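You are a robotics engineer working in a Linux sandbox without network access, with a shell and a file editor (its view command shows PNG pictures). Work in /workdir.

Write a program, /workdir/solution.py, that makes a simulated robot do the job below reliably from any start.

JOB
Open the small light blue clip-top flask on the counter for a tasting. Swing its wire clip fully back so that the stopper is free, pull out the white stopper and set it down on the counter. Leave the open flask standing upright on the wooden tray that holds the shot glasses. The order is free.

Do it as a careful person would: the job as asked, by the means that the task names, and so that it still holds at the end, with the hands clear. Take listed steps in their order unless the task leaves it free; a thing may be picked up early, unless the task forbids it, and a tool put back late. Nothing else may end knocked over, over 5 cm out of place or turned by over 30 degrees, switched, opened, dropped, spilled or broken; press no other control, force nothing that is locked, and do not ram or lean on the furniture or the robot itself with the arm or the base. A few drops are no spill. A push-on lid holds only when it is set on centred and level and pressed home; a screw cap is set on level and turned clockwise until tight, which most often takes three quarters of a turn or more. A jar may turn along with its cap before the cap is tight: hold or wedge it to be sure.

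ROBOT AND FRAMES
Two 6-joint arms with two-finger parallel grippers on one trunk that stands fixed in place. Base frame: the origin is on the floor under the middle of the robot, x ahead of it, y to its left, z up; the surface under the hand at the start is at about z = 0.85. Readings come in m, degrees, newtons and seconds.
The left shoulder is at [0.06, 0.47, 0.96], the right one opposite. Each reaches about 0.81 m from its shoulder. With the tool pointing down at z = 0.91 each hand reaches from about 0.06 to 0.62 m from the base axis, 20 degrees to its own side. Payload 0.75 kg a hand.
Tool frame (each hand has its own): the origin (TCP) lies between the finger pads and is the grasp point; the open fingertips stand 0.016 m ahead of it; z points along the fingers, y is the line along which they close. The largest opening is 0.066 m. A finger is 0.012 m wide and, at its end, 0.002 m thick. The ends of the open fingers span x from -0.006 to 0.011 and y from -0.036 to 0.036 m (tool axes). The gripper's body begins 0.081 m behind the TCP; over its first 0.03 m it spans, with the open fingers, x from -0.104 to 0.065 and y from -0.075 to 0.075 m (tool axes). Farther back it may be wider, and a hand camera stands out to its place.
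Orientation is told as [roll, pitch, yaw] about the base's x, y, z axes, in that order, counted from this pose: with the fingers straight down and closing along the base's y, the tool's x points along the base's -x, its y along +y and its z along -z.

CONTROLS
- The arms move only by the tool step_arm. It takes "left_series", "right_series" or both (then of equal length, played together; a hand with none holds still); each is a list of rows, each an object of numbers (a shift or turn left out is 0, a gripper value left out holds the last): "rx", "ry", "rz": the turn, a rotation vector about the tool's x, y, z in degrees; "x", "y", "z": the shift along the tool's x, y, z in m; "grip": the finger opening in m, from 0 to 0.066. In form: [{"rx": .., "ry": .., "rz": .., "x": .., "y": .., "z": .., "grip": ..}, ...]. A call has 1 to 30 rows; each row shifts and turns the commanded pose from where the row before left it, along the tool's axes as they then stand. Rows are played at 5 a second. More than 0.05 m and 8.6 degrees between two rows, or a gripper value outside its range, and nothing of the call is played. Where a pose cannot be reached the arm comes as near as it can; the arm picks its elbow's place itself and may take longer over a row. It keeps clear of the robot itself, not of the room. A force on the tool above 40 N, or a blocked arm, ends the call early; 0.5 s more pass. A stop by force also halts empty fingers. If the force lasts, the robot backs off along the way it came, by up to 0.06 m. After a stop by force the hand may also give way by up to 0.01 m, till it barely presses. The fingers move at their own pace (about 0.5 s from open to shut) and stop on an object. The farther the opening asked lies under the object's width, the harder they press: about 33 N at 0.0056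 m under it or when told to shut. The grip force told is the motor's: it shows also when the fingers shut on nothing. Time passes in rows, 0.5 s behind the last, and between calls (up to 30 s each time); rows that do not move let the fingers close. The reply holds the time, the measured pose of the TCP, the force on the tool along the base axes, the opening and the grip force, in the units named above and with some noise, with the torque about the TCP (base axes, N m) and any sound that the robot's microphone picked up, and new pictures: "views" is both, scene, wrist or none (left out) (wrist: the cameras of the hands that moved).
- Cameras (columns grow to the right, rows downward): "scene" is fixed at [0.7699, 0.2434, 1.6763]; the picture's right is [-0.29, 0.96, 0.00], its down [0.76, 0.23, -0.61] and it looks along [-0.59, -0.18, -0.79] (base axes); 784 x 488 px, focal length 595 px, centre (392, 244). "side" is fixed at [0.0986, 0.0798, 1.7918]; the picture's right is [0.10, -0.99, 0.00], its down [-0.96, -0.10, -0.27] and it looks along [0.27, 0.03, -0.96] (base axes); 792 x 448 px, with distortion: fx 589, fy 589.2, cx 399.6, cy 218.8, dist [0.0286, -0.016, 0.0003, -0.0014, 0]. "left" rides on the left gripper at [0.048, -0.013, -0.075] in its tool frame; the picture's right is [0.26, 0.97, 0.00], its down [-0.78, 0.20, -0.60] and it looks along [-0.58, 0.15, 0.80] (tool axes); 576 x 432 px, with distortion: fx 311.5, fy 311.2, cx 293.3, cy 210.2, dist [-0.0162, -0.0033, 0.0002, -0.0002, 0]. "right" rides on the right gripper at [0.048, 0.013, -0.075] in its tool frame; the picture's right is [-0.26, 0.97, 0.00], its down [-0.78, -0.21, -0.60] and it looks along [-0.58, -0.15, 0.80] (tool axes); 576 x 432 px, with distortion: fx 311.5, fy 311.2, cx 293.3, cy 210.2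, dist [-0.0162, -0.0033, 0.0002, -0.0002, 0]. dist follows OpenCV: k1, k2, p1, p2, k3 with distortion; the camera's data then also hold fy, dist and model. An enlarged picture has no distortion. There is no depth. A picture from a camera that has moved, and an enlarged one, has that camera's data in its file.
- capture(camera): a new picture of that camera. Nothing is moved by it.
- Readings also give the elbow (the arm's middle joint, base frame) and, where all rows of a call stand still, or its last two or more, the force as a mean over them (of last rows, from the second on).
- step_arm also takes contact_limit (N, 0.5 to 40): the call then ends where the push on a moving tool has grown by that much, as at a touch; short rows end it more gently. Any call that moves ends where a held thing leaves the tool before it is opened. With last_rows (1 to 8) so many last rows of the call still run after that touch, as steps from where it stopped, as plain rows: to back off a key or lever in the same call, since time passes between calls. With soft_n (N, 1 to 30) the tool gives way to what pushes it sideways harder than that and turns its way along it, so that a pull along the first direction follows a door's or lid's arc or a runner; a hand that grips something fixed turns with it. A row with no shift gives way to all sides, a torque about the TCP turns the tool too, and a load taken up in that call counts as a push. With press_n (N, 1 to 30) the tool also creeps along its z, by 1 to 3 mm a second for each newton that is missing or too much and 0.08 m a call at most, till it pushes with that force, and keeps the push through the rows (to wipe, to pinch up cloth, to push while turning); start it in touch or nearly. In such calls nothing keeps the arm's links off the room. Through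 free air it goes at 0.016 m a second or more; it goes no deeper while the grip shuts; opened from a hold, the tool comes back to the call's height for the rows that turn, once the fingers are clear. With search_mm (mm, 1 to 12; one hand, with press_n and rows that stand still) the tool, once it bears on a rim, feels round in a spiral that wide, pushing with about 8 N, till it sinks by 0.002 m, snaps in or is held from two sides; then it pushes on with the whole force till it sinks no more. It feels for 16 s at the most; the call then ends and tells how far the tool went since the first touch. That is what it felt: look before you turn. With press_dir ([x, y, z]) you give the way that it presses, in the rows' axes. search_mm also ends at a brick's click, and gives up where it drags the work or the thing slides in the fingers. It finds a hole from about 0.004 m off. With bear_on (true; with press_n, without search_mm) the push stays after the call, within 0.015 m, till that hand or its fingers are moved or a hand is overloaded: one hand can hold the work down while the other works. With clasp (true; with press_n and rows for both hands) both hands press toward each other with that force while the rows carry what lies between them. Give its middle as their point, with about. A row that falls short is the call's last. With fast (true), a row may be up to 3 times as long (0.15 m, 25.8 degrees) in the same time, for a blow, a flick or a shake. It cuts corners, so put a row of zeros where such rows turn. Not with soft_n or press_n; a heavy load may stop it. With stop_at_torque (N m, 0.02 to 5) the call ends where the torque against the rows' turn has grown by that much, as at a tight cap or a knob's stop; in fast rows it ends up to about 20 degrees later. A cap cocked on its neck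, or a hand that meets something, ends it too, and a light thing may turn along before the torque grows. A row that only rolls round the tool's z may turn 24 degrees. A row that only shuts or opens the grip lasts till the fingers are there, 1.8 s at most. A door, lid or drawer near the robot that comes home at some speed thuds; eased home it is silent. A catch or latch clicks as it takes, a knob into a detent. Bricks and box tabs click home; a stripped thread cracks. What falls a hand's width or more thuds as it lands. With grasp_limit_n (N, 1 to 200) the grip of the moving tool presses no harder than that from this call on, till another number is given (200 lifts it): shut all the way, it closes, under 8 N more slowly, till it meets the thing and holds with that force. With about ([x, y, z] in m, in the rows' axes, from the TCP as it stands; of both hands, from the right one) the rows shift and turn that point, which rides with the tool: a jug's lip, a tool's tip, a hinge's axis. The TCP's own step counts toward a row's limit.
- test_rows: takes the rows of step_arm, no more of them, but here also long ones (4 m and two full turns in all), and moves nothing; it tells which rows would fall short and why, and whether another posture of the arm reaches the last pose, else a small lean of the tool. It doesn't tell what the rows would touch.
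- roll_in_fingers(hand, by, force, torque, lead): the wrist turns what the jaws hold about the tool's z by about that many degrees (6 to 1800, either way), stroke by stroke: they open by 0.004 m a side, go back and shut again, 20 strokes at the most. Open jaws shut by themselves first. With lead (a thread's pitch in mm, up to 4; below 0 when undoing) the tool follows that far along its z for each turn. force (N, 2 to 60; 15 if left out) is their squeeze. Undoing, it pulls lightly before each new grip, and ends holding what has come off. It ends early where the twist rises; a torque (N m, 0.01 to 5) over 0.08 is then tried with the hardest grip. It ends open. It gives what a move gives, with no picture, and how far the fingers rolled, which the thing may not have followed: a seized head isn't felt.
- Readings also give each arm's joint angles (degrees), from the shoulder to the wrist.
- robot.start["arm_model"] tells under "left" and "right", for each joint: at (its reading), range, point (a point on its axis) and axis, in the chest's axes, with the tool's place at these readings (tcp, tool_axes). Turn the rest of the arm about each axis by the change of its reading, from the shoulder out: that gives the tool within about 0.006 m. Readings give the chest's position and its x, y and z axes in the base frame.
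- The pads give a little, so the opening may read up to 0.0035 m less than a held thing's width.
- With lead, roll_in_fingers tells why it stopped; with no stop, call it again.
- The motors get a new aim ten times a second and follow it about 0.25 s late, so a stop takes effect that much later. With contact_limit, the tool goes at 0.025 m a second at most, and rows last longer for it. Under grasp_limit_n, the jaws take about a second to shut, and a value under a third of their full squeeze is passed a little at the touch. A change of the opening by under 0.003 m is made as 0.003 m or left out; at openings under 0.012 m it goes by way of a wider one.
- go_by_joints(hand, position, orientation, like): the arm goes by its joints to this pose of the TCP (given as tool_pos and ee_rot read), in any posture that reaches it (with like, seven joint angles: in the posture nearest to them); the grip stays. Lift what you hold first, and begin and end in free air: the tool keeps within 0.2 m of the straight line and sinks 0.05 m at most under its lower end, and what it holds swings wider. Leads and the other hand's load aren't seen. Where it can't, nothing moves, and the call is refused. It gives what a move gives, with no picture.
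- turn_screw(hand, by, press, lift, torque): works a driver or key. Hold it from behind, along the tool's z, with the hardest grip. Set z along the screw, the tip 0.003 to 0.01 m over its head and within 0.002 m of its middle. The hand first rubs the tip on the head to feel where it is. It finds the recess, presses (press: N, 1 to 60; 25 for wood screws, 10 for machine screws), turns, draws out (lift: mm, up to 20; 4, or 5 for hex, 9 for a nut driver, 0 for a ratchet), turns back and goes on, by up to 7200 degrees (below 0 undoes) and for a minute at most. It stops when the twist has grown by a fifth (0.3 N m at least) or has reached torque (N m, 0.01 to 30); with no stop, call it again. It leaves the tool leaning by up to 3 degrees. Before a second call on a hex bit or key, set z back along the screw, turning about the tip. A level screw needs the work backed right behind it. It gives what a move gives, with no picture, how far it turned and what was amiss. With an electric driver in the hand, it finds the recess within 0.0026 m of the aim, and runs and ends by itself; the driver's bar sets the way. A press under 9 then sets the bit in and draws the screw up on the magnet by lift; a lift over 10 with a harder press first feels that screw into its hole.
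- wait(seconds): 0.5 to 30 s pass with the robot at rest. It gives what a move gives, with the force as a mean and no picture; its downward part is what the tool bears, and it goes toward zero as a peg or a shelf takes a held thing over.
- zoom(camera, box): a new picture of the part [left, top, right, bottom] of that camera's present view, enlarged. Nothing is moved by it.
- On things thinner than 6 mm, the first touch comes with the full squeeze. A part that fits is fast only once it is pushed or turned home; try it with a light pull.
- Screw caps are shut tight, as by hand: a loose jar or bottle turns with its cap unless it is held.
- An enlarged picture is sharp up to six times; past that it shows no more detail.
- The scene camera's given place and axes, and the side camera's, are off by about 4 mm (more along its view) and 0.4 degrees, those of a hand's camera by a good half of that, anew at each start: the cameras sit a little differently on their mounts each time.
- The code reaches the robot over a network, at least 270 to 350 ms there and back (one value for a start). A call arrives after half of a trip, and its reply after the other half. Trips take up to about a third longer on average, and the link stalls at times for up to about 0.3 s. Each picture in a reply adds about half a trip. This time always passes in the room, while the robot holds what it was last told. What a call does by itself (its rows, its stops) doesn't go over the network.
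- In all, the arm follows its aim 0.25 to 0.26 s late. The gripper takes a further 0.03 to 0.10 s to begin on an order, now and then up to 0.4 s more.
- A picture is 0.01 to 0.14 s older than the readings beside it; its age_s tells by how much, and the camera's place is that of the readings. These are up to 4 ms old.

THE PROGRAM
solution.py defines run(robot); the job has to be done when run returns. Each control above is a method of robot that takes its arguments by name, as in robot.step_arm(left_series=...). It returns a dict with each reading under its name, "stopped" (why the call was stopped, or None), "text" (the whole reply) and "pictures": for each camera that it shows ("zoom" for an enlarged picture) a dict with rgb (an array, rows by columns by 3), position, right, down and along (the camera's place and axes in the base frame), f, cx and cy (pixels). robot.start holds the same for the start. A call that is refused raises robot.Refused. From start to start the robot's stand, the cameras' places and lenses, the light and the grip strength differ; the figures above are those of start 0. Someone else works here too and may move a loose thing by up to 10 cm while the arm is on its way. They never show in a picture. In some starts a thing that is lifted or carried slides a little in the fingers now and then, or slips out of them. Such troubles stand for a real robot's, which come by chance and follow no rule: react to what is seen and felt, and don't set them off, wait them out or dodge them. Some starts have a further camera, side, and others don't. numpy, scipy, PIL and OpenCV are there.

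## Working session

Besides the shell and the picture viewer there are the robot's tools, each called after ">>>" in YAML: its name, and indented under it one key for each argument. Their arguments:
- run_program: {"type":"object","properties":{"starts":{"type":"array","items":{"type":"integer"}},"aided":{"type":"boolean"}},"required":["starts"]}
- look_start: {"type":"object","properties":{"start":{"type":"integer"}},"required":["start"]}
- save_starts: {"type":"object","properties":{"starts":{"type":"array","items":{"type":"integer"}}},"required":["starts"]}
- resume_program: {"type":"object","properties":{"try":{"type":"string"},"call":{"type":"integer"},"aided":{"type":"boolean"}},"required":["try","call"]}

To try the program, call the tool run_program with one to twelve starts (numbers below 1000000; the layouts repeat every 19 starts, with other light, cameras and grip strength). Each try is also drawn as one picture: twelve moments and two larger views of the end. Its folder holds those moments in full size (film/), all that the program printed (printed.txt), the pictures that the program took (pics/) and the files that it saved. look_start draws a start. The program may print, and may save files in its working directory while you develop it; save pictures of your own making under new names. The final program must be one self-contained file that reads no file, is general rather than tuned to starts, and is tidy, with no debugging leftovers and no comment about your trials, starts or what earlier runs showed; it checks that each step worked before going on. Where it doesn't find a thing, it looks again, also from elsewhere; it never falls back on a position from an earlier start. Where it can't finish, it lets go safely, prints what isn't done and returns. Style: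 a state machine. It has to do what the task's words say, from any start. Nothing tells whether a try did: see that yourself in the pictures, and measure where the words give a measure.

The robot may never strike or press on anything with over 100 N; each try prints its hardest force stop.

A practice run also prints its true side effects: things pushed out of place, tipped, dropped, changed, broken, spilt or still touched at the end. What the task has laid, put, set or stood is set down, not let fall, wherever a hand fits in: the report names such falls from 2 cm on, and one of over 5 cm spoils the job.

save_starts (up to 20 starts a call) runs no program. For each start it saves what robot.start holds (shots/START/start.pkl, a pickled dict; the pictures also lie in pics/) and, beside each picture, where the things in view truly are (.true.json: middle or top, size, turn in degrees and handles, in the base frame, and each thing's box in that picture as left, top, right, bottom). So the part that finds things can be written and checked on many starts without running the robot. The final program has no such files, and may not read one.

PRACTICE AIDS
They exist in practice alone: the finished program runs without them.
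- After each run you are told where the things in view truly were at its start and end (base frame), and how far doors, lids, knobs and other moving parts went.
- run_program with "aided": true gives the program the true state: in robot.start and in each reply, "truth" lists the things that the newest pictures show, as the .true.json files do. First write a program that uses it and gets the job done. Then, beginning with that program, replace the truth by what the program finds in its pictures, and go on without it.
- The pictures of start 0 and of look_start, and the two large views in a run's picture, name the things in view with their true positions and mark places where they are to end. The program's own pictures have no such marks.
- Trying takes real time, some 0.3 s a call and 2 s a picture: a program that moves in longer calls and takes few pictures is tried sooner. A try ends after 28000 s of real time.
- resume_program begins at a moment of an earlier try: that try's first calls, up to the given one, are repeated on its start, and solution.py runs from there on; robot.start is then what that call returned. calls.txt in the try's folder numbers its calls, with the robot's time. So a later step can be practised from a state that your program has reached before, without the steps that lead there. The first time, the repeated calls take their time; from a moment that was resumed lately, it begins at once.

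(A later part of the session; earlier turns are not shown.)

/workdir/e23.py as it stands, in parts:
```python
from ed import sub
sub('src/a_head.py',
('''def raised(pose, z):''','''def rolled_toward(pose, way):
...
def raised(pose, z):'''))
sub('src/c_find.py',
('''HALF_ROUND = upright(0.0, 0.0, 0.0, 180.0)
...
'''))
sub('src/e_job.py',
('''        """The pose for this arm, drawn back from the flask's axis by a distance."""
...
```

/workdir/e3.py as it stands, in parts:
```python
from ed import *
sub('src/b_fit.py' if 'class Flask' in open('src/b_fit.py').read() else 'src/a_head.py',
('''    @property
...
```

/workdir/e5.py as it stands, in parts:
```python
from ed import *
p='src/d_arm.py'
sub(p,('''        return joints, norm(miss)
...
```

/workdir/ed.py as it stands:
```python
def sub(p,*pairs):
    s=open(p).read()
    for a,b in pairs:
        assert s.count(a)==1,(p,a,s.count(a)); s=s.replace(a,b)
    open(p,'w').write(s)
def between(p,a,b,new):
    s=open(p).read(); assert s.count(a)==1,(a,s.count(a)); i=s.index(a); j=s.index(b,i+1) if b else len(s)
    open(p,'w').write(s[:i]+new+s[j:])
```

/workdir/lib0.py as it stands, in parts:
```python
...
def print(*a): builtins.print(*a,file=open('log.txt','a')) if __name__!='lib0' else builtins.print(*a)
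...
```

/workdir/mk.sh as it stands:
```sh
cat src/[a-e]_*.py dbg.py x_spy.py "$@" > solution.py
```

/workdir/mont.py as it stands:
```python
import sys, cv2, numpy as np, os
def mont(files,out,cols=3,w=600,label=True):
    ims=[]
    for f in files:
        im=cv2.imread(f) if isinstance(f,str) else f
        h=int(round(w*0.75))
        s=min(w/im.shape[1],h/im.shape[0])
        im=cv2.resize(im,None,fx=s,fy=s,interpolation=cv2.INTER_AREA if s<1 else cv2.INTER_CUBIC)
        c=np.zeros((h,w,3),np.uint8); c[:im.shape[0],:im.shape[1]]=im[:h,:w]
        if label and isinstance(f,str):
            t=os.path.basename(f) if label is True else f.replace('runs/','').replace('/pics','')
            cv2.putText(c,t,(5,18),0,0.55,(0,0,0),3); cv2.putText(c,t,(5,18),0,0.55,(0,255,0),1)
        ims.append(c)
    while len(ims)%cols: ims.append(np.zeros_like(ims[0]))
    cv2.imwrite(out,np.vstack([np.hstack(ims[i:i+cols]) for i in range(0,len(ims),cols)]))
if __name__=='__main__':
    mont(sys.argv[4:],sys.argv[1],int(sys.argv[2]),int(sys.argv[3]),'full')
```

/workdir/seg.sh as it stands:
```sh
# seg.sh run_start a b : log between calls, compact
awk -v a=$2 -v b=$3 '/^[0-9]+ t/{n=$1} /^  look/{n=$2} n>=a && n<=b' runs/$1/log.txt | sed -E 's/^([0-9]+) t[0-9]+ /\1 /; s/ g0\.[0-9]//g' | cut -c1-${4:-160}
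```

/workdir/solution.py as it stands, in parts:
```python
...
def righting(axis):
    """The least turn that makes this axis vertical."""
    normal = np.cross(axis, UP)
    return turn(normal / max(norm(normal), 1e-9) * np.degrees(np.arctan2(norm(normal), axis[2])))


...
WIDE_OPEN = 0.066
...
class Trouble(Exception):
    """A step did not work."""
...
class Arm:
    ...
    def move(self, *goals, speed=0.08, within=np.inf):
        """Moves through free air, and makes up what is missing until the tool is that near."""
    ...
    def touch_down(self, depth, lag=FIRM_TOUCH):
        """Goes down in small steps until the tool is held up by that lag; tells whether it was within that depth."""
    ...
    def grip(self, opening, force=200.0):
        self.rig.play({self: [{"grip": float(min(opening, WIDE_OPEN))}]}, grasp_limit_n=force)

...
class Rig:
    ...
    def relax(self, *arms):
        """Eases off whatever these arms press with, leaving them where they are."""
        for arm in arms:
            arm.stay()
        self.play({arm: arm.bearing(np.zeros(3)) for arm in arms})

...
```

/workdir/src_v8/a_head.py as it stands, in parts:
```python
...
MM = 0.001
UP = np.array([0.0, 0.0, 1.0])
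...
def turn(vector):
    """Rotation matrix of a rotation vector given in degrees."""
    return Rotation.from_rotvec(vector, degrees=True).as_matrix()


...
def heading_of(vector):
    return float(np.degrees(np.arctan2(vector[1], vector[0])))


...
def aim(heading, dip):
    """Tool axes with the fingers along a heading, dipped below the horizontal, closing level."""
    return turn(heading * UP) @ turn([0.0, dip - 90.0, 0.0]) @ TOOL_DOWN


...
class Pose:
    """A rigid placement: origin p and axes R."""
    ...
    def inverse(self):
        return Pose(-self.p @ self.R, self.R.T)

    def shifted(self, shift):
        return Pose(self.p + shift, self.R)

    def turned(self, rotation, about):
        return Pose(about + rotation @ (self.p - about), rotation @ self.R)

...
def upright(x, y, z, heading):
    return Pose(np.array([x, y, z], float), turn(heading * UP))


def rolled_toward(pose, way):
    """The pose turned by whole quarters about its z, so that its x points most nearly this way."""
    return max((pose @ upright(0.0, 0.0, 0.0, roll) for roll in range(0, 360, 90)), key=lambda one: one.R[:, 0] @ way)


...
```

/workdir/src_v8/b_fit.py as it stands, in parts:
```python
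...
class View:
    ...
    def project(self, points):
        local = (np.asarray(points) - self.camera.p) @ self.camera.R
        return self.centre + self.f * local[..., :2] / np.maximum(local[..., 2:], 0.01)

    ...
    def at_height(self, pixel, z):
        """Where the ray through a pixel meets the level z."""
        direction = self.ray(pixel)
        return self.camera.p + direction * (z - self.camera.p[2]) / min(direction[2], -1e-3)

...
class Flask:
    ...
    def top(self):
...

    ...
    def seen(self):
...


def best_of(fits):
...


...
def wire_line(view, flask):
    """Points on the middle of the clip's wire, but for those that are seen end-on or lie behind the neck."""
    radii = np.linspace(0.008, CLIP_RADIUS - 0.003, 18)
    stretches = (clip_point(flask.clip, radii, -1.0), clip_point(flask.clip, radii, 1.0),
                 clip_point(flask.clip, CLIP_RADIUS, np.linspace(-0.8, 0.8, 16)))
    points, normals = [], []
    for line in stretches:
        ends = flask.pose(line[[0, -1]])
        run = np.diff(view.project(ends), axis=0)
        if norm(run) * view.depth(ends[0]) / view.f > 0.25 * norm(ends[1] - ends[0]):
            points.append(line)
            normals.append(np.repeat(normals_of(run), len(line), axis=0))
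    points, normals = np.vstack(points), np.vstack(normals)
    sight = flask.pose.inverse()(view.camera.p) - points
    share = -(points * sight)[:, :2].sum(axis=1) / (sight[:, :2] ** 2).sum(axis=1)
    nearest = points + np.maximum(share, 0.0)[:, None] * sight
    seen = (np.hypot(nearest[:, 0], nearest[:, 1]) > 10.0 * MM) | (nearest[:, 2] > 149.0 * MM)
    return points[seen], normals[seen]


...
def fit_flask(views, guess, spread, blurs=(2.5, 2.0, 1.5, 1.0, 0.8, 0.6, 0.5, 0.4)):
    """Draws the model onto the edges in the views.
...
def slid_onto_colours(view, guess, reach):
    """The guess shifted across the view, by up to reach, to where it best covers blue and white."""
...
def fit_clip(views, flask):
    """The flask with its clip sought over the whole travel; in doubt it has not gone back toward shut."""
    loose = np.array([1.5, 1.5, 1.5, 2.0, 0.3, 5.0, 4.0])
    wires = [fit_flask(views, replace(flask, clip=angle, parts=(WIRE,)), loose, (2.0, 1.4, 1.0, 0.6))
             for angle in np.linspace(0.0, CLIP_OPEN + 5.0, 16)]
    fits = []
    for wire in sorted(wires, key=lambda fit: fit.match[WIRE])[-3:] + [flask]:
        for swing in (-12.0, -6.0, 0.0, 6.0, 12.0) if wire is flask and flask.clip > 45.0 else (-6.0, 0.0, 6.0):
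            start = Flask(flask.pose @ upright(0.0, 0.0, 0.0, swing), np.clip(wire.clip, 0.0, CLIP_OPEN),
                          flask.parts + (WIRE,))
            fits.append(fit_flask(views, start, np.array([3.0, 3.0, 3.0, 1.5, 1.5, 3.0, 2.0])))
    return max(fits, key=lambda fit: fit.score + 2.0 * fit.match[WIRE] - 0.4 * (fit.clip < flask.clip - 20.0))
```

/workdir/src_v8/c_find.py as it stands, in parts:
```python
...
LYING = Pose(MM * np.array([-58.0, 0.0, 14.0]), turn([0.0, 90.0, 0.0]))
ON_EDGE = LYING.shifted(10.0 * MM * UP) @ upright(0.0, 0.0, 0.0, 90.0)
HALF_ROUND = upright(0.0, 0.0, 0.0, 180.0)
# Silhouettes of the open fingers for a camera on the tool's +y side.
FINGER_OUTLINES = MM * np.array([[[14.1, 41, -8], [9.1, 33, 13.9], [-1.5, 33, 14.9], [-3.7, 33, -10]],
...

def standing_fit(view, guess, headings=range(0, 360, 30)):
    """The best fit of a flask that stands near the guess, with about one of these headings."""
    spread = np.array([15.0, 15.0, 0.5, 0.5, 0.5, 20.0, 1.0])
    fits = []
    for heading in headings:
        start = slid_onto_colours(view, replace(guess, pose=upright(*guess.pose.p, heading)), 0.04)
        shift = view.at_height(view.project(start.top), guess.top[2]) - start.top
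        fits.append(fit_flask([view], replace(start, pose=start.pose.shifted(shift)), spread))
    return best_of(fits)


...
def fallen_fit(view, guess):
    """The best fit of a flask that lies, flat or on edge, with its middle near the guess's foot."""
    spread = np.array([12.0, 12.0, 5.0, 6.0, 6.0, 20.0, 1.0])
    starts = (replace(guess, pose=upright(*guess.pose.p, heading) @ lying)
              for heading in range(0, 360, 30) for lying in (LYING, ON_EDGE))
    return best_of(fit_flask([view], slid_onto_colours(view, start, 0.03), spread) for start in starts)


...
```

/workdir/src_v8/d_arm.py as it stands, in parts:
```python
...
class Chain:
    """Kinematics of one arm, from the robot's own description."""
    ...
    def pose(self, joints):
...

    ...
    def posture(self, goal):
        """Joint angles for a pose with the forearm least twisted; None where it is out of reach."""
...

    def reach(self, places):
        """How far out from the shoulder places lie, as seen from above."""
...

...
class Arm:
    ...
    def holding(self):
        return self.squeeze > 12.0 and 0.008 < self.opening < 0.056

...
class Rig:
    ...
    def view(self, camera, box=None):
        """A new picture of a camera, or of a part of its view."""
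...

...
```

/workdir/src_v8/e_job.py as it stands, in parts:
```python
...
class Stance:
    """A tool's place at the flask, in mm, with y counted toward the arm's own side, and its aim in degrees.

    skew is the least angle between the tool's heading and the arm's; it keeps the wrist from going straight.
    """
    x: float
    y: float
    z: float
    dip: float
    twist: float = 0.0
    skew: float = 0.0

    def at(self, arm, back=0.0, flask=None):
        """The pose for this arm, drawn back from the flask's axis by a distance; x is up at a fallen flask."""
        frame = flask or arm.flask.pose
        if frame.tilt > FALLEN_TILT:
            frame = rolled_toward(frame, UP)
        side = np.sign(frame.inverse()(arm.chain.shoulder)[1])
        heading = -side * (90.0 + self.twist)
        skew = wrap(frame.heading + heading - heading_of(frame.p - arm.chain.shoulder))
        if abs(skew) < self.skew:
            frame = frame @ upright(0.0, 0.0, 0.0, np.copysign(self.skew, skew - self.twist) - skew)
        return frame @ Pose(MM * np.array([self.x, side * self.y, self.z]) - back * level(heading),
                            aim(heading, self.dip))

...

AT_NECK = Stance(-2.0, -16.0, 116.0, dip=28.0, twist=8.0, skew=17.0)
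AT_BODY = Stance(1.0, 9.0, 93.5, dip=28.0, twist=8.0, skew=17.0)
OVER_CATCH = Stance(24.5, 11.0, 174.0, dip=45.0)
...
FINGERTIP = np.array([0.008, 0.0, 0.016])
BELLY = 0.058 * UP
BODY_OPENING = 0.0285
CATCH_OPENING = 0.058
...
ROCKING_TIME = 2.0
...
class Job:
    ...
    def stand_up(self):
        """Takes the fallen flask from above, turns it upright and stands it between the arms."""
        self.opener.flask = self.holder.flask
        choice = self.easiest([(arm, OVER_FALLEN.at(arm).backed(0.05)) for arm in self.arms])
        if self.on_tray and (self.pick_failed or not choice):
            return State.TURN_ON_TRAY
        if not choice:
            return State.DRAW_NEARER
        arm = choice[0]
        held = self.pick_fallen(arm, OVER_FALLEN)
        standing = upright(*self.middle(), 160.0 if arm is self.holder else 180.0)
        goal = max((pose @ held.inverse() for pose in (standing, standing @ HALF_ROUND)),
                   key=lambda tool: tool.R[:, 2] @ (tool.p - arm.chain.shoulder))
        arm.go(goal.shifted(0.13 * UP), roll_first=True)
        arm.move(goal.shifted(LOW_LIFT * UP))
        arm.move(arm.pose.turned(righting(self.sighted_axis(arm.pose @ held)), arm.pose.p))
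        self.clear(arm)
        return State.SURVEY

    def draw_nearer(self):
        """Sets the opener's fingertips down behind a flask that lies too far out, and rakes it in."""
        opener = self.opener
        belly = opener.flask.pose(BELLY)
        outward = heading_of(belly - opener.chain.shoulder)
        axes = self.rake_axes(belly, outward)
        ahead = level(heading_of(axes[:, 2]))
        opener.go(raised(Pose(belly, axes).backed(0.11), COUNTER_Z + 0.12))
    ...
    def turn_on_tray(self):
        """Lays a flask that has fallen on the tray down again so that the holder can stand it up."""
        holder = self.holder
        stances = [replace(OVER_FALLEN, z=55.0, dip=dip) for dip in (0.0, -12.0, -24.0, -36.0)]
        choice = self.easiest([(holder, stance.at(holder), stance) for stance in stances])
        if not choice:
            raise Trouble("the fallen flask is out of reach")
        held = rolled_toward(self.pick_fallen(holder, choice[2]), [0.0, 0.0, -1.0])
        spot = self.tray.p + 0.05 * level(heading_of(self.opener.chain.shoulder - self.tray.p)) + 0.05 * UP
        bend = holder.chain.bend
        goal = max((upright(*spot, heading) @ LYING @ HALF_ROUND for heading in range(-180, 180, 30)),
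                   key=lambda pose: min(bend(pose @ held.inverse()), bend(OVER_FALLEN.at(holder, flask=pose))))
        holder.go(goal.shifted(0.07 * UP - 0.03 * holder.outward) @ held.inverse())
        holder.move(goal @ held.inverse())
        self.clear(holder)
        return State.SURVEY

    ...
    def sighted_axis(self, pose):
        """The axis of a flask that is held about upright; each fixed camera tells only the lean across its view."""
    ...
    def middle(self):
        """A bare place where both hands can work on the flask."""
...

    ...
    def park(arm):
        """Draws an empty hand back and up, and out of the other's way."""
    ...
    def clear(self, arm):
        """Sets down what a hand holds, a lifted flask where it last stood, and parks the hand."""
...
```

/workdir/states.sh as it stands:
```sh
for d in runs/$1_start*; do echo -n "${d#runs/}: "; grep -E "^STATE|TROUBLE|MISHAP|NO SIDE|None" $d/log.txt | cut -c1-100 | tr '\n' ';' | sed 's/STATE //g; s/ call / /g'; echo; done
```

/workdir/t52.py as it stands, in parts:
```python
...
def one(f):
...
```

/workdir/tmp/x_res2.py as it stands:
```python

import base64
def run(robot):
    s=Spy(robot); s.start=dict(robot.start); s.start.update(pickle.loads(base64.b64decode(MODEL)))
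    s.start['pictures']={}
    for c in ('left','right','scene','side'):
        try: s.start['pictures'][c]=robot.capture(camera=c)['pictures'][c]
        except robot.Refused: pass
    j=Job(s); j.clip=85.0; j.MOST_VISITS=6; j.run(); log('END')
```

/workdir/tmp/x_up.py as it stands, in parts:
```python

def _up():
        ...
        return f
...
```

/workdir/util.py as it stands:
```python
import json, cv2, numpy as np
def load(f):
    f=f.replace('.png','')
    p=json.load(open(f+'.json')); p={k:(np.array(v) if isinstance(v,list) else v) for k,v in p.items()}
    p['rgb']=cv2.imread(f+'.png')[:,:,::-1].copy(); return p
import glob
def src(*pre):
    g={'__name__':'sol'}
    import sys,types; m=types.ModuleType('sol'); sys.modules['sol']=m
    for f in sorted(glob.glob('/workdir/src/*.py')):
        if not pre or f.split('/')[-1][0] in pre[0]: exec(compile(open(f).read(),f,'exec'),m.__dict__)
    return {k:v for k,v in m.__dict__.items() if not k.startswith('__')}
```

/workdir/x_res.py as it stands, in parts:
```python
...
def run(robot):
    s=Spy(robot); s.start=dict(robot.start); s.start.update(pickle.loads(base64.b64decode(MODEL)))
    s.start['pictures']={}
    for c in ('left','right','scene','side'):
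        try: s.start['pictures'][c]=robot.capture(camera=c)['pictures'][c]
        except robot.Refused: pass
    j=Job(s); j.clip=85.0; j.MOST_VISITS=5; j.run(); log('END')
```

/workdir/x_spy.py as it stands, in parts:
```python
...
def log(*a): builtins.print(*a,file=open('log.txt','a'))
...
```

```bash
cd /workdir && sh states.sh 058 | cut -c1-700; grep -E "FLASK|look|TRAY" runs/058_start47/log.txt | sed -n '7,30p' | cut -c1-130; ls runs/058_start47/*.png | head -20 | tr '\n' ' '
```

```text
058_start20: survey 0;approach 6;hold_neck 17;present 27;release_catch 72;hold_body 108;swing_clip 125;carry 148;MISHAP ('carry', 'left', 1, 0.6);TROUBLE carry made to drop;recover 156;survey 162;stand_up 168;draw_nearer 168;survey 198;stand_up 204;survey 252;approach 258;hold_body 269;present 279;swing_clip 285;carry 304;steady_flask 328;pull_stopper 345;lay_stopper 369;leave_flask 393;
058_start22: NO SIDE;survey 0;approach 4;  FLASK None;hold_neck 12;present 27;release_catch 32;hold_body 68;swing_clip 88;carry 111;MISHAP ('carry', 'left', 1, 0.9);TROUBLE carry made to drop;recover 118;survey 124;  FLASK None;stand_up 133;draw_nearer 133;survey 163;  FLASK None;stand_up 172;survey 223;  FLASK None;stand_up 232;TROUBLE stand_up OpenCV(4.12.0) /io/opencv/modules/imgproc/src/imgwarp.cpp:1703: error: (-215:Assert;recover 234;survey 240;  FLASK None;stand_up 249;TROUBLE stand_up OpenCV(4.12.0) /io/opencv/modules/imgproc/src/imgwarp.cpp:1703: error: (-215:Assert;recover 251;survey 257;  FLASK None;stand_up 266;TROUBLE stand_up OpenCV(4.12.0) /io/opencv/modules/imgproc/src/imgwar
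058_start23: NO SIDE;survey 0;approach 4;hold_neck 13;present 23;release_catch 67;hold_body 99;swing_clip 116;carry 138;MISHAP ('carry', 'left', 1, 0.6);TROUBLE carry made to drop;recover 145;survey 151;approach 155;hold_body 164;TROUBLE hold_body the left arm does not reach [0.39 0.03 0.95];recover 164;survey 170;approach 174;hold_body 183;carry 196;TROUBLE carry stopped in row 6 (left hand): the held thing left the tool; the commanded pose is now ;recover 200;survey 218;stand_up 222;TROUBLE stand_up OpenCV(4.12.0) /io/opencv/modules/imgproc/src/imgwarp.cpp:1703: error: (-215:Assert;recover 224;survey 230;stand_up 234;TROUBLE stand_up OpenCV(4.12.0) /io/opencv/modules/imgproc/src/imgwarp.cp
058_start26: survey 0;approach 6;hold_neck 17;present 27;release_catch 72;hold_body 99;swing_clip 116;carry 139;MISHAP ('carry', 'left', 1, 0.6);TROUBLE carry made to drop;recover 147;survey 153;stand_up 159;survey 213;approach 219;hold_body 230;present 240;swing_clip 246;carry 267;steady_flask 293;pull_stopper 310;lay_stopper 333;leave_flask 356;
058_start28: NO SIDE;survey 0;approach 4;hold_neck 13;present 23;release_catch 65;hold_body 98;swing_clip 115;carry 139;MISHAP ('carry', 'left', 1, 0.9);TROUBLE carry made to drop;recover 146;survey 152;stand_up 156;draw_nearer 156;survey 187;stand_up 191;survey 242;approach 246;hold_body 255;present 265;swing_clip 270;carry 291;steady_flask 311;pull_stopper 328;lay_stopper 348;leave_flask 369;
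058_start42: NO SIDE;survey 0;approach 4;hold_neck 13;present 26;release_catch 70;hold_body 102;swing_clip 120;carry 143;MISHAP ('carry', 'left', 1, 0.75);TROUBLE carry made to drop;recover 150;survey 156;stand_up 160;draw_nearer 160;survey 190;stand_up 194;survey 250;approach 254;hold_body 263;present 273;swing_clip 278;carry 300;steady_flask 323;pull_stopper 341;swing_clip 349;pull_stopper 368;lay_stopper 395;leave_flask 415;
058_start45: survey 0;approach 6;hold_neck 17;present 29;release_catch 76;hold_body 105;swing_clip 122;carry 144;MISHAP ('carry', 'left', 1, 0.75);TROUBLE carry made to drop;recover 152;survey 158;stand_up 164;draw_nearer 164;survey 198;stand_up 203;survey 257;approach 263;hold_body 274;present 285;swing_clip 291;carry 313;steady_flask 339;pull_stopper 356;lay_stopper 380;leave_flask 403;
058_start47: NO SIDE;survey 0;approach 4;hold_neck 13;present 23;TROUBLE present the left hand does not get to its place at the flask;recover 64;survey 70;stand_up 74;TROUBLE stand_up the left camera does not find the flask where it was;recover 77;survey 83;stand_up 87;TROUBLE stand_up the left arm does not reach [0.46 0.03 0.95];recover 93;survey 99;stand_up 103;TROUBLE stand_up the left camera does not find the flask where it was;recover 109;survey 115;stand_up 119;TROUBLE stand_up the left camera does not find the flask where it was;recover 125;survey 131;stand_up 135;TROUBLE stand_up the left camera does not find the flask where it was;recover 141;
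  look 19 l d [-0.0 0.7 -0.4] r [0.1 -0.0 0.2] m 79 43 34 clip 0 tool [-1.5 17.3 116.0] h96
  look 29 l d [-2.4 2.3 -0.9] r [-1.2 -2.4 0.1] m 80 17 33 clip 0 tool [-2.7 19.0 116.6] h95
  look 34 l d [-2.7 2.0 -5.1] r [0.4 -2.1 -0.0] m 73 11 11 clip 0 tool [-4.3 21.0 121.8] h94
  look 44 l d [15.2 -4.9 -16.8] r [0.1 1.7 1.0] m 57 4 30 clip 0 tool [16.8 2.3 137.5] h98
  look 49 l d [-3.5 10.0 12.2] r [-0.0 0.2 -0.2] m 67 1 24 clip 0 tool [-5.9 27.5 127.7] h99
  look 54 l d [-3.6 6.1 -1.7] r [0.0 0.1 0.0] m 59 2 26 clip 0 tool [-5.1 25.0 127.3] h98
  look 59 l d [-2.6 6.6 -0.4] r [0.1 0.0 0.0] m 66 2 26 clip 0 tool [-5.1 26.5 127.6] h98
  look 64 l d [-2.0 5.3 -1.4] r [0.0 -0.0 0.0] m 64 1 26 clip 0 tool [-4.8 25.6 127.6] h98
  TRAY 540 260 850 0
  FLASK ('451 -22 868', -167, 't89', '54 0 9')
  look 77 l d [0.0 0.0 0.0] r [0.0 0.0 0.0] m 54 0 9 clip 0 tool [10.4 115.6 121.9] h-91
  TRAY 540 260 850 0
  FLASK ('451 -22 868', -167, 't89', '54 0 8')
  look 90 l d [30.5 -4.0 28.8] r [7.1 3.0 -12.6] m 47 51 8 clip 0 tool [36.1 84.6 137.2] h-97
  look 93 l d [1.3 -8.3 22.9] r [6.5 -2.0 1.0] m 53 43 12 clip 0 tool [-3.9 41.0 94.5] h-87
  TRAY 540 260 850 0
  FLASK ('452 -22 868', -167, 't89', '54 0 9')
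  look 106 l d [28.3 3.6 -3.4] r [2.9 0.7 -9.9] m 31 47 7 clip 0 tool [38.4 117.2 126.4] h-94
  look 109 l d [0.0 0.0 0.0] r [0.0 0.0 0.0] m 31 47 7 clip 0 tool [-0.2 54.0 85.8] h-90
  TRAY 540 260 850 0
  FLASK ('452 -22 868', -166, 't89', '54 0 9')
  look 122 l d [29.7 0.7 11.6] r [6.6 1.9 -11.1] m 30 47 8 clip 0 tool [37.5 103.7 133.4] h-95
  look 125 l d [0.0 0.0 0.0] r [0.0 0.0 0.0] m 30 47 8 clip 0 tool [-0.6 56.1 85.3] h-90
  TRAY 540 260 850 0
runs/058_start47/film.png runs/058_start47/look009.png runs/058_start47/look013.png runs/058_start47/look016.png runs/058_start47/look019.png runs/058_start47/look029.png runs/058_start47/look034.png runs/058_start47/look044.png runs/058_start47/look049.png runs/058_start47/look054.png runs/058_start47/look059.png runs/058_start47/look064.png runs/058_start47/look077.png runs/058_start47/look090.png runs/058_start47/look093.png runs/058_start47/look106.png runs/058_start47/look109.png runs/058_start47/look122.png runs/058_start47/look125.png runs/058_start47/look138.png 
```

View /workdir/runs/058_start47/film.png

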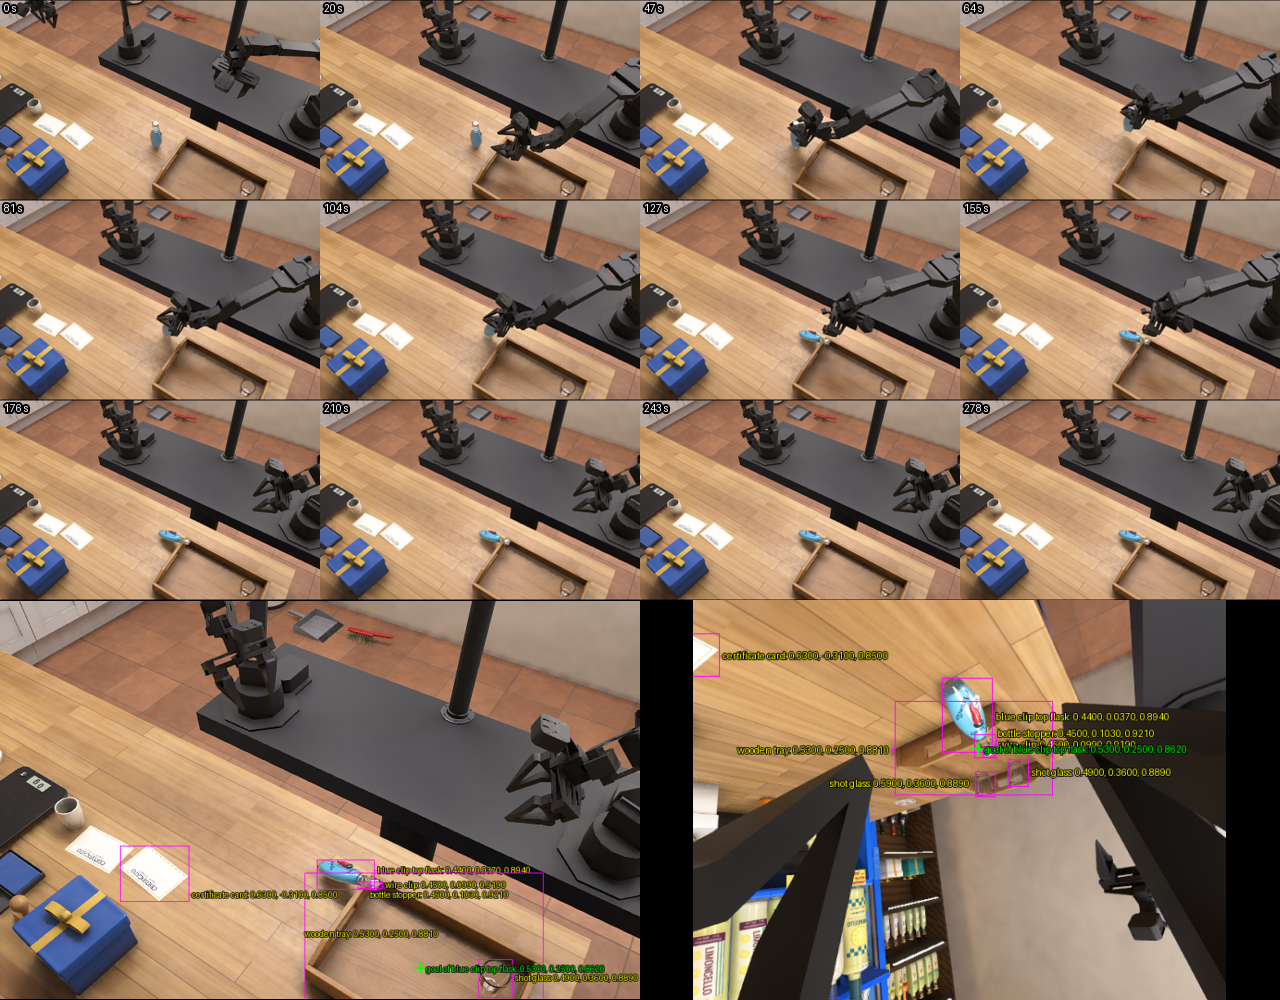

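```bash
cd /workdir && sh seg.sh 058_start47 19 56 150; python3 mont.py tmp/m.png 4 400 runs/058_start47/look0{19,29,34,44}.png
```

```text
  look 19 l d [-0.0 0.7 -0.4] r [0.1 -0.0 0.2] m 79 43 34 clip 0 tool [-1.5 17.3 116.0] h96
20 L2 [483 -33 958] j(66 65 46 -83) F[-13 10 1] w13.8 g7.2 | f[485 -10 920] y-90 t1 c0.0 s[488 -10 992] 1 
21 L2 [483 -33 958] j(66 65 46 -83) F[-14 11 -0] w13.4 g25.6 | f[485 -10 920] y-90 t1 c0.0 s[488 -10 992] 1 
22 L2 [483 -33 958] j(66 65 46 -83) F[-0 1 7] w13.4 g25.8 | f[485 -10 920] y-90 t1 c0.0 s[488 -10 992] 1 
23 L2 [483 -34 958] j(66 66 46 -83) F[2 -1 8] w13.4 g26.1 | f[485 -10 920] y-90 t1 c0.0 s[488 -11 992] 1 
STATE present call 23
  SIGHT 494 -6 850
25 GO right 303 -270 1109 j 22 -27 0 116 31 66 -54 
  SIGHT 494 -5 850
  SPOT 428 6 850 wish 410 -50 960
27 L5 [483 -33 988] j(63 60 48 -76) F[-1 -0 -11] w13.4 g26.0 | f[485 -9 951] y-90 t1 c0.0 s[487 -10 1023] 1 
  look 29 l d [-2.4 2.3 -0.9] r [-1.2 -2.4 0.1] m 80 17 33 clip 0 tool [-2.7 19.0 116.6] h95
30 L2 [484 -33 991] j(60 58 50 -72) F[-20 14 -4] w12.5 g23.5 | f[483 -8 954] y-89 t1 c0.0 s[488 -7 1025] 1 
31 L7 [420 -21 994] j(82 64 41 -79) F[18 -14 -3] w10.2 g18.0 | f[418 8 952] y-86 t5 c-0.0 s[423 15 1023] 5 
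32 L2 [419 -21 993] j(83 65 41 -80) F[17 -14 -3] w10.2 g17.6 | f[418 8 951] y-85 t6 c-0.0 s[422 15 1022] 6 
  look 34 l d [-2.7 2.0 -5.1] r [0.4 -2.1 -0.0] m 73 11 11 clip 0 tool [-4.3 21.0 121.8] h94
35 L3 [422 -23 978] j(82 67 41 -81) F[-4 3 1] w9.0 g26.2 | f[418 7 934] y-86 t8 c-0.0 s[425 16 1005] 8 
36 L2 [422 -23 974] j(83 68 41 -82) F[4 -1 5] w7.4 g21.5 | f[419 10 927] y-85 t11 c-0.0 s[425 24 997] 11 
37 L2 [422 -23 971] j(83 69 41 -83) F[2 -1 4] w7.4 g21.4 | f[419 10 924] y-85 t11 c-0.0 s[425 24 994] 11 
38 L2 [422 -23 969] j(83 69 41 -83) F[3 -0 5] w7.4 g20.8 | f[419 10 922] y-85 t11 c-0.0 s[425 24 992] 11 
39 L2 [422 -23 969] j(83 70 40 -84) F[2 -1 6] w7.4 g21.2 | f[419 10 922] y-85 t11 c-0.0 s[425 24 992] 11 
40 L2 [423 -24 970] j(83 71 40 -84) F[3 -2 8] w7.4 g20.9 | f[419 10 922] y-85 t11 c-0.0 s[425 23 992] 11 
41 L2 [423 -24 970] j(83 71 40 -85) F[4 -2 8] w7.4 g20.8 | f[419 10 922] y-85 t11 c-0.0 s[425 23 992] 11 
42 L3 [417 -11 970] j(91 78 35 -95) F[14 -12 -2] w7.4 g21.3 | f[416 18 921] y-83 t16 c-0.0 s[418 38 990] 16 
  look 44 l d [15.2 -4.9 -16.8] r [0.1 1.7 1.0] m 57 4 30 clip 0 tool [16.8 2.3 137.5] h98
45 L5 [437 -26 972] j(85 79 36 -95) F[-11 8 12] w7.7 g22.5 | f[427 10 922] y-82 t11 c-0.0 s[438 22 992] 11 
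46 L4 [438 -26 972] j(85 79 35 -95) F[8 -5 21] w7.7 g22.6 | f[428 10 922] y-81 t11 c-0.0 s[439 22 991] 11 
47 L4 [436 -25 971] j(85 79 36 -95) F[5 -2 18] w7.7 g21.6 | f[427 11 922] y-81 t11 c-0.0 s[438 23 991] 11 
  look 49 l d [-3.5 10.0 12.2] r [-0.0 0.2 -0.2] m 67 1 24 clip 0 tool [-5.9 27.5 127.7] h99
50 L3 [430 -18 969] j(87 76 36 -94) F[10 -13 1] w7.4 g21.8 | f[424 15 922] y-82 t14 c-0.0 s[432 32 991] 13 
51 L2 [431 -17 969] j(87 77 36 -93) F[-10 6 9] w7.4 g21.5 | f[424 16 922] y-82 t14 c-0.0 s[433 33 991] 14 
52 L2 [432 -17 969] j(87 77 36 -93) F[-10 8 10] w7.4 g22.2 | f[425 16 922] y-82 t14 c-0.0 s[433 33 991] 14 
  look 54 l d [-3.6 6.1 -1.7] r [0.0 0.1 0.0] m 59 2 26 clip 0 tool [-5.1 25.0 127.3] h98
55 L2 [428 -12 968] j(88 77 36 -95) F[12 -11 2] w7.4 g21.6 | f[422 18 922] y-84 t16 c-0.0 s[429 38 990] 15 
56 L2 [429 -12 968] j(88 77 36 -93) F[-12 8 7] w7.4 g21.3 | f[423 18 922] y-83 t16 c-0.0 s[430 38 990] 16 
```

View /workdir/tmp/m.png

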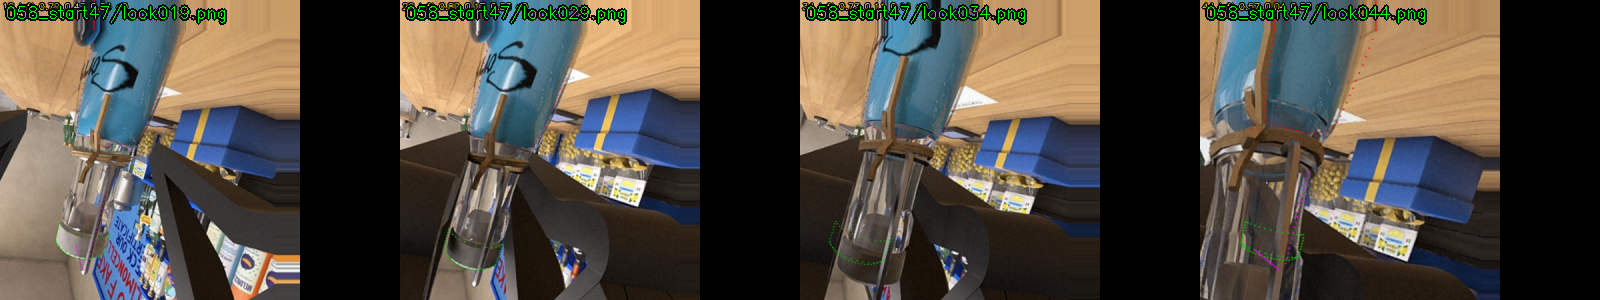

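```bash
cd /workdir && cat > t56.py <<'EOF'
import glob,re,sys
n=0; T=[]
for f in sorted(glob.glob('runs/*/log.txt')):
    if int(f[5:8])<int(sys.argv[1]): continue
    st=''; seg=None
    for l in open(f):
        if l.startswith('STATE'): st=l.split()[1]
        m=re.match(r'(\d+) t\d+ L\d+ \[[^\]]*\] j\S+ \S+ \S+ \S+ F\[[^\]]*\] w([\d.]+) g([\d.]+).* f\[(\S+) (\S+) (\S+)\] y(-?\d+) t(\d+)',l)
        if not m: continue
        c,w,g,x,y,z,yw,t=map(float,m.groups())
        if g>12 and w>2:
            if seg is None: seg=dict(c=c,w0=w,z0=z,zmax=z,t0=t,st=set(),tl=0)
            seg.update(w=w,t=t,zmax=max(z,seg['zmax']))
            if z>seg['z0']+20: seg['st'].add(st); seg['tl']=max(seg['tl'],t)
        elif seg:
            if seg['st']&{'present','carry','pull_stopper'} and seg['t0']<30:
                n+=1; T.append(seg['t'])
                if seg['t']>4 or abs(seg['w']-seg['w0'])>1.5: print(f[5:-8],seg)
            seg=None
print(n,[T.count(k) for k in range(8)])
EOF
python3 t56.py 29; python3 - <<'EOF'
import glob,re,collections
C=collections.Counter()
for f in sorted(glob.glob('/workdir/runs/0[3-5]*/log.txt')):
    for l in open(f):
        for h,w,g in re.findall(r'([LR])\d+ \[[^\]]*\] j\([^)]*\) F\[[^\]]*\] w([\d.]+) g([\d.]+)',l):
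            if float(g)>12 and float(w)<12: C[h,round(float(w))]+=1
print(sorted(C.items()))
EOF
```

```text
045_start54 {'c': 86.0, 'w0': 27.5, 'z0': 920.0, 'zmax': 1003.0, 't0': 2.0, 'st': {'carry'}, 'tl': 4.0, 'w': 25.6, 't': 5.0}
058_start47 {'c': 21.0, 'w0': 13.4, 'z0': 920.0, 'zmax': 954.0, 't0': 1.0, 'st': {'present'}, 'tl': 6.0, 'w': 7.4, 't': 19.0}
57 [16, 16, 15, 7, 1, 1, 0, 0]
[(('L', 0), 11), (('L', 7), 17), (('L', 8), 3), (('L', 9), 1), (('L', 10), 2), (('L', 11), 9), (('R', 0), 2)]
```

```bash
cd /workdir && grep -A12 "survey call 151" runs/058_start23/log.txt | cut -c1-150; cat > t57.py <<'EOF'
from util import *; globals().update(src()); import types,pickle
st=pickle.load(open('shots/0/start.pkl','rb'))
c=Chain(st,'left'); print(c.limits)
for x,y in ((.33,.0),(.39,.03),(.39,-.06),(.44,-.06),(.49,-.01),(.45,-.14),(.54,-.04),(.45,.15),(.56,.2)):
    p=np.array([x,y,.85+.1]); h=heading_of(p-c.shoulder); out=[]
    for s in (-95,-80,-70,-60,-50,-40,-20,20,40,50,60,70,80,95):
        j=c.posture(Pose(p,aim(h+s,28))); out.append('%d:'%s+('-' if j is None else '%d/%d/%d'%tuple(j[3:6])))
    print(x,y,'r%.2f'%c.reach(p),*out)
EOF
python3 t57.py
```

```text
STATE survey call 151
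152 t244 GO left 302 268 1111 j 22 -27 0 116 32 66 -54 
153 t246 GO right 302 -269 1109 j 22 -27 0 116 32 66 -54 
  TRAY 538 250 850 0
  FLASK ('395 9 850', -143, 't0', '50 64 36')
STATE approach call 155
156 t259 L23 [328 59 965] j(122 -106 27 123) F[2 -2 6] w65.9 g0.1 | f[390 9 920] y-53 t0 c54.1 s[393 11 991] 0 
  FLASK ('395 9 850', -143, 't0', '50 62 37')
  look 160 l d [4.2 4.2 2.4] r [0.4 -0.1 1.8] m 71 64 31 clip 85 tool [28.3 -79.4 112.8] h104
162 t270 L5 [372 35 968] j(112 -101 24 115) F[-9 13 1] w65.9 g0.0 | f[390 9 920] y-53 t0 c54.1 s[393 11 991] 0 
  look 164 l d [-0.6 1.0 -0.2] r [-1.4 1.2 -4.7] m 73 59 34 clip 85 tool [10.5 -31.0 115.2] h111
STATE hold_body call 164
TROUBLE hold_body the left arm does not reach [0.39 0.03 0.95]
[[-175. -104.    0.    2. -175. -105. -175.]
 [ 175.   70.    0.  178.  175.  126.  175.]]
0.33 0.0 r0.54 -95:37/58/107 -80:62/60/89 -70:74/64/78 -60:84/68/68 -50:93/74/57 -40:100/81/47 -20:110/103/26 20:110/-103/26 40:100/-81/47 50:93/-74/57 60:84/-68/68 70:74/-64/78 80:62/-60/89 95:37/-58/107
0.39 0.03 r0.55 -95:29/59/108 -80:58/60/90 -70:71/63/79 -60:82/68/68 -50:91/73/57 -40:98/80/47 -20:109/102/25 20:109/-102/25 40:98/-80/47 50:91/-73/57 60:82/-68/68 70:71/-63/79 80:58/-60/90 95:29/-59/108
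0.39 -0.06 r0.62 -95:- -80:- -70:33/62/85 -60:54/64/71 -50:67/68/59 -40:76/72/47 -20:89/86/24 20:89/-86/24 40:76/-72/47 50:67/-68/59 60:54/-64/71 70:33/-62/85 80:- 95:-
0.44 -0.06 r0.65 -95:- -80:- -70:- -60:37/62/74 -50:55/65/60 -40:66/68/48 -20:80/77/24 20:80/-77/24 40:66/-68/48 50:55/-65/60 60:37/-62/74 70:- 80:- 95:-
0.49 -0.01 r0.64 -95:- -80:- -70:- -60:42/62/73 -50:58/66/60 -40:69/70/48 -20:83/80/24 20:83/-80/24 40:69/-70/48 50:58/-66/60 60:42/-62/73 70:- 80:- 95:-
0.45 -0.14 r0.72 -95:- -80:- -70:- -60:- -50:- -40:12/51/60 -20:51/52/29 20:51/-52/29 40:12/-51/60 50:- 60:- 70:- 80:- 95:-
0.54 -0.04 r0.70 -95:- -80:- -70:- -60:- -50:- -40:42/60/52 -20:63/61/26 20:63/-61/26 40:42/-60/52 50:- 60:- 70:- 80:- 95:-
0.45 0.15 r0.50 -95:58/55/102 -80:75/60/87 -70:85/64/77 -60:94/69/67 -50:102/76/58 -40:109/83/48 -20:119/108/27 20:119/-108/27 40:109/-83/48 50:102/-76/58 60:94/-69/67 70:85/-64/77 80:75/-60/87 95:58/-55/102
0.56 0.2 r0.57 -95:- -80:50/60/91 -70:64/63/79 -60:76/67/68 -50:85/72/58 -40:93/79/47 -20:104/99/25 20:104/-99/25 40:93/-79/47 50:85/-72/58 60:76/-67/68 70:64/-63/79 80:50/-60/91 95:-
```

```bash
cd /workdir && cat > e24.py <<'EOF'
from ed import sub
sub('src/a_head.py',
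('''    """The pose turned by whole quarters about its z, so that its x points most nearly this way."""
    return max((pose @ upright(0.0, 0.0, 0.0, roll) for roll in range(0, 360, 90)), key=lambda one: one.R[:, 0] @ way)
''','''    """The pose turned about its z so that its x points most nearly this way."""
    return pose @ upright(0.0, 0.0, 0.0, heading_of(way @ pose.R))
'''))
sub('src/b_fit.py',
('''    return points[seen], normals[seen]
''','''    return (points[seen], normals[seen]) if seen.any() else (points, normals)
'''))
sub('src/c_find.py',
('''ON_EDGE = LYING.shifted(10.0 * MM * UP) @ upright(0.0, 0.0, 0.0, 90.0)
''','''ON_EDGE = LYING.shifted(10.0 * MM * UP) @ upright(0.0, 0.0, 0.0, 90.0)
FALLEN_POSES = [pose.turned(turn([0.0, -rise, 0.0]), pose.p) for pose in (LYING, ON_EDGE) for rise in (0.0, 20.0)]
'''),
('''    """The best fit of a flask that lies, flat or on edge, with its middle near the guess's foot."""''',
 '''    """The best fit of a flask that lies, flat, on edge or propped up, with its middle near the guess's foot."""'''),
('''for lying in (LYING, ON_EDGE))
    return best_of(fit_flask([view], slid_onto_colours(view, start, 0.03), spread) for start in starts)''','''for lying in FALLEN_POSES)
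    return best_of(fit_flask([view], slid_level(view, start), spread) for start in starts)'''),
('''def standing_fit(view, guess, headings=range(0, 360, 30)):''','''def slid_level(view, guess):
    """The guess shifted over what it rests on to where it best covers blue and white."""
    pixel = view.project(slid_onto_colours(view, guess, 0.04).top)
    return replace(guess, pose=guess.pose.shifted(view.at_height(pixel, guess.top[2]) - guess.top))


def standing_fit(view, guess, headings=range(0, 360, 30)):'''),
('''    fits = []
    for heading in headings:
        start = slid_onto_colours(view, replace(guess, pose=upright(*guess.pose.p, heading)), 0.04)
        shift = view.at_height(view.project(start.top), guess.top[2]) - start.top
        fits.append(fit_flask([view], replace(start, pose=start.pose.shifted(shift)), spread))
    return best_of(fits)
''','''    starts = (replace(guess, pose=upright(*guess.pose.p, heading)) for heading in headings)
    return best_of(fit_flask([view], slid_level(view, start), spread) for start in starts)
'''))
sub('src/e_job.py',
('''    skew is the least angle between the tool's heading and the arm's; it keeps the wrist from going straight.
''','''    skews bound the angle between the tool's heading and the arm's, so that neither wrist nor elbow goes straight.
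'''),
('''    skew: float = 0.0
''','''    skews: tuple = (0.0, 180.0)
'''),
('''        if abs(skew) < self.skew:
            frame = frame @ upright(0.0, 0.0, 0.0, np.copysign(self.skew, skew - self.twist) - skew)
''','''        allowed = np.clip(abs(skew), *self.skews)
        if allowed != abs(skew):
            frame = frame @ upright(0.0, 0.0, 0.0, np.copysign(allowed, skew - self.twist) - skew)
'''),
('''116.0, dip=28.0, twist=8.0, skew=17.0)''','''116.0, dip=28.0, twist=8.0, skews=(17.0, 55.0))'''),
('''93.5, dip=28.0, twist=8.0, skew=17.0)''','''93.5, dip=28.0, twist=8.0, skews=(17.0, 55.0))'''),
('''        standing = upright(*self.middle(), 160.0 if arm is self.holder else 180.0)
        goal = max((pose @ held.inverse() for pose in (standing, standing @ HALF_ROUND)),
                   key=lambda tool: tool.R[:, 2] @ (tool.p - arm.chain.shoulder))
''','''        goal = upright(*self.middle(), 160.0 if arm is self.holder else 180.0) @ rolled_toward(held, WRIST).inverse()
'''),
('''choice[2]), [0.0, 0.0, -1.0])''','''choice[2]), WRIST)'''),
('''BELLY = 0.058 * UP
''','''WRIST = np.array([0.0, 0.0, -0.2])
BELLY = 0.058 * UP
'''))
sub('src/d_arm.py',('''0.008 < self.opening < 0.056''','''0.003 < self.opening < 0.056'''))
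EOF
python3 e24.py && cat src/[a-e]_*.py > solution.py && python3 lint.py; sh seg.sh 058_start22 194 222 150 | awk 'NR<8 || NR>18'
```

```text
  look 195 r d [0.2 -0.2 0.3] r [0.0 0.0 -0.0] m 83 30 15 clip 85 tool [15.8 0.7 71.6] h-180
196 R2 [402 -261 874] j(99 14 68 58) F[-0 -1 5] w66.0 | f[401 -257 867] y-137 t91 c46.8 s[450 -310 862] 91 
197 R2 [402 -261 871] j(99 14 68 58) F[2 -0 6] w66.0 | f[401 -257 867] y-137 t91 c46.8 s[450 -310 862] 91 
198 R2 [402 -261 868] j(99 14 68 58) F[3 0 6] w66.0 | f[401 -257 867] y-137 t91 c46.8 s[450 -310 862] 91 
199 R2 [402 -261 865] j(99 14 67 58) F[3 1 5] w66.0 | f[401 -257 867] y-137 t91 c46.8 s[450 -310 862] 91 
200 R2 [403 -261 864] j(99 14 67 58) F[7 2 12] w65.3 | f[401 -257 867] y-137 t91 c46.8 s[450 -310 862] 91 
201 R2 [403 -261 864] j(99 14 67 58) F[6 1 18] w64.8 | f[401 -257 867] y-137 t91 c46.8 s[450 -310 862] 91 
212 R2 [448 -51 943] j(92 -91 60 124) F[2 3 4] w49.4 g24.7 | f[453 -64 926] y-98 t8 c46.8 s[461 -73 997] 8 
213 R2 [448 -51 941] j(92 -91 60 124) F[2 3 4] w49.4 g25.0 | f[453 -64 924] y-98 t8 c46.8 s[461 -73 995] 8 
214 R2 [448 -50 938] j(92 -91 60 124) F[1 2 5] w49.4 g26.0 | f[453 -64 921] y-98 t8 c46.8 s[461 -73 992] 8 
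215 R2 [448 -50 938] j(92 -92 60 125) F[1 -0 6] w49.4 g25.5 | f[453 -64 921] y-98 t8 c46.8 s[461 -73 992] 8 
216 R2 [448 -50 938] j(92 -92 60 125) F[-2 -4 8] w49.3 g24.9 | f[454 -63 921] y-98 t8 c46.8 s[462 -72 992] 8 
217 R2 [448 -50 938] j(92 -93 60 125) F[1 2 10] w49.3 g25.1 | f[454 -64 922] y-98 t8 c46.8 s[463 -72 992] 8 
218 R6 [448 -50 938] j(92 -93 60 125) F[4 8 -2] w49.3 g24.3 | f[454 -63 922] y-98 t8 c46.8 s[463 -72 992] 8 
219 R2 [448 -50 938] j(92 -92 60 125) F[2 3 -3] w57.5 | f[448 -58 920] y-101 t2 c46.8 s[451 -61 992] 2 
220 R5 [429 -50 943] j(94 -92 62 126) F[8 15 -8] w57.4 | f[437 -58 920] y-99 t10 c46.8 s[427 -61 991] 10 
221 R2 [428 -50 942] j(94 -92 62 126) F[5 9 -7] w66.0 | f[419 -52 917] y-99 t24 c47.3 s[393 -50 984] 24 
222 R13 [357 -67 1071] j(97 -81 70 110) F[1 0 -8] w66.0 | f[381 -54 864] y-89 t89 c6.0 s[309 -56 868] 89 
```

```bash
cd /workdir && cat > e25.py <<'EOF'
from ed import sub
sub('src/e_job.py',
('''        arm.move(arm.pose.turned(righting(self.sighted_axis(arm.pose @ held)), arm.pose.p))
        self.clear(arm)
''','''        arm.move(arm.pose.turned(righting(self.sighted_axis(arm.pose @ held)), arm.pose.p))
        if not arm.touch_down(0.07):
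            raise Trouble("the flask met nothing to stand on")
        self.rig.relax(arm)
        for opening in (arm.opening + 0.008, WIDE_OPEN):
            arm.grip(opening)
            self.rig.robot.wait(seconds=ROCKING_TIME)
        # The flask narrows upward, so rising first frees a finger that still lies on it.
        arm.move(arm.pose.shifted(0.025 * UP), speed=0.03)
        self.park(arm)
'''))
EOF
python3 e25.py && cat src/[a-e]_*.py > solution.py && python3 lint.py; sed "s/j.MOST_VISITS=5/j.MOST_VISITS=6/; s/j.clip=85.0/j.clip=0.0/; s/,'side')/)/" x_res.py > tmp/x_res2.py; sh mk.sh tmp/x_up.py tmp/x_res2.py tmp/model.py; sed -n '69,72p' runs/058_start47/calls.txt | tr '\n' ';'
```

```text
69 111.6 s step_arm;70 113.4 s go_by_joints;71 114.5 s go_by_joints;72 115.5 s go_by_joints;
```

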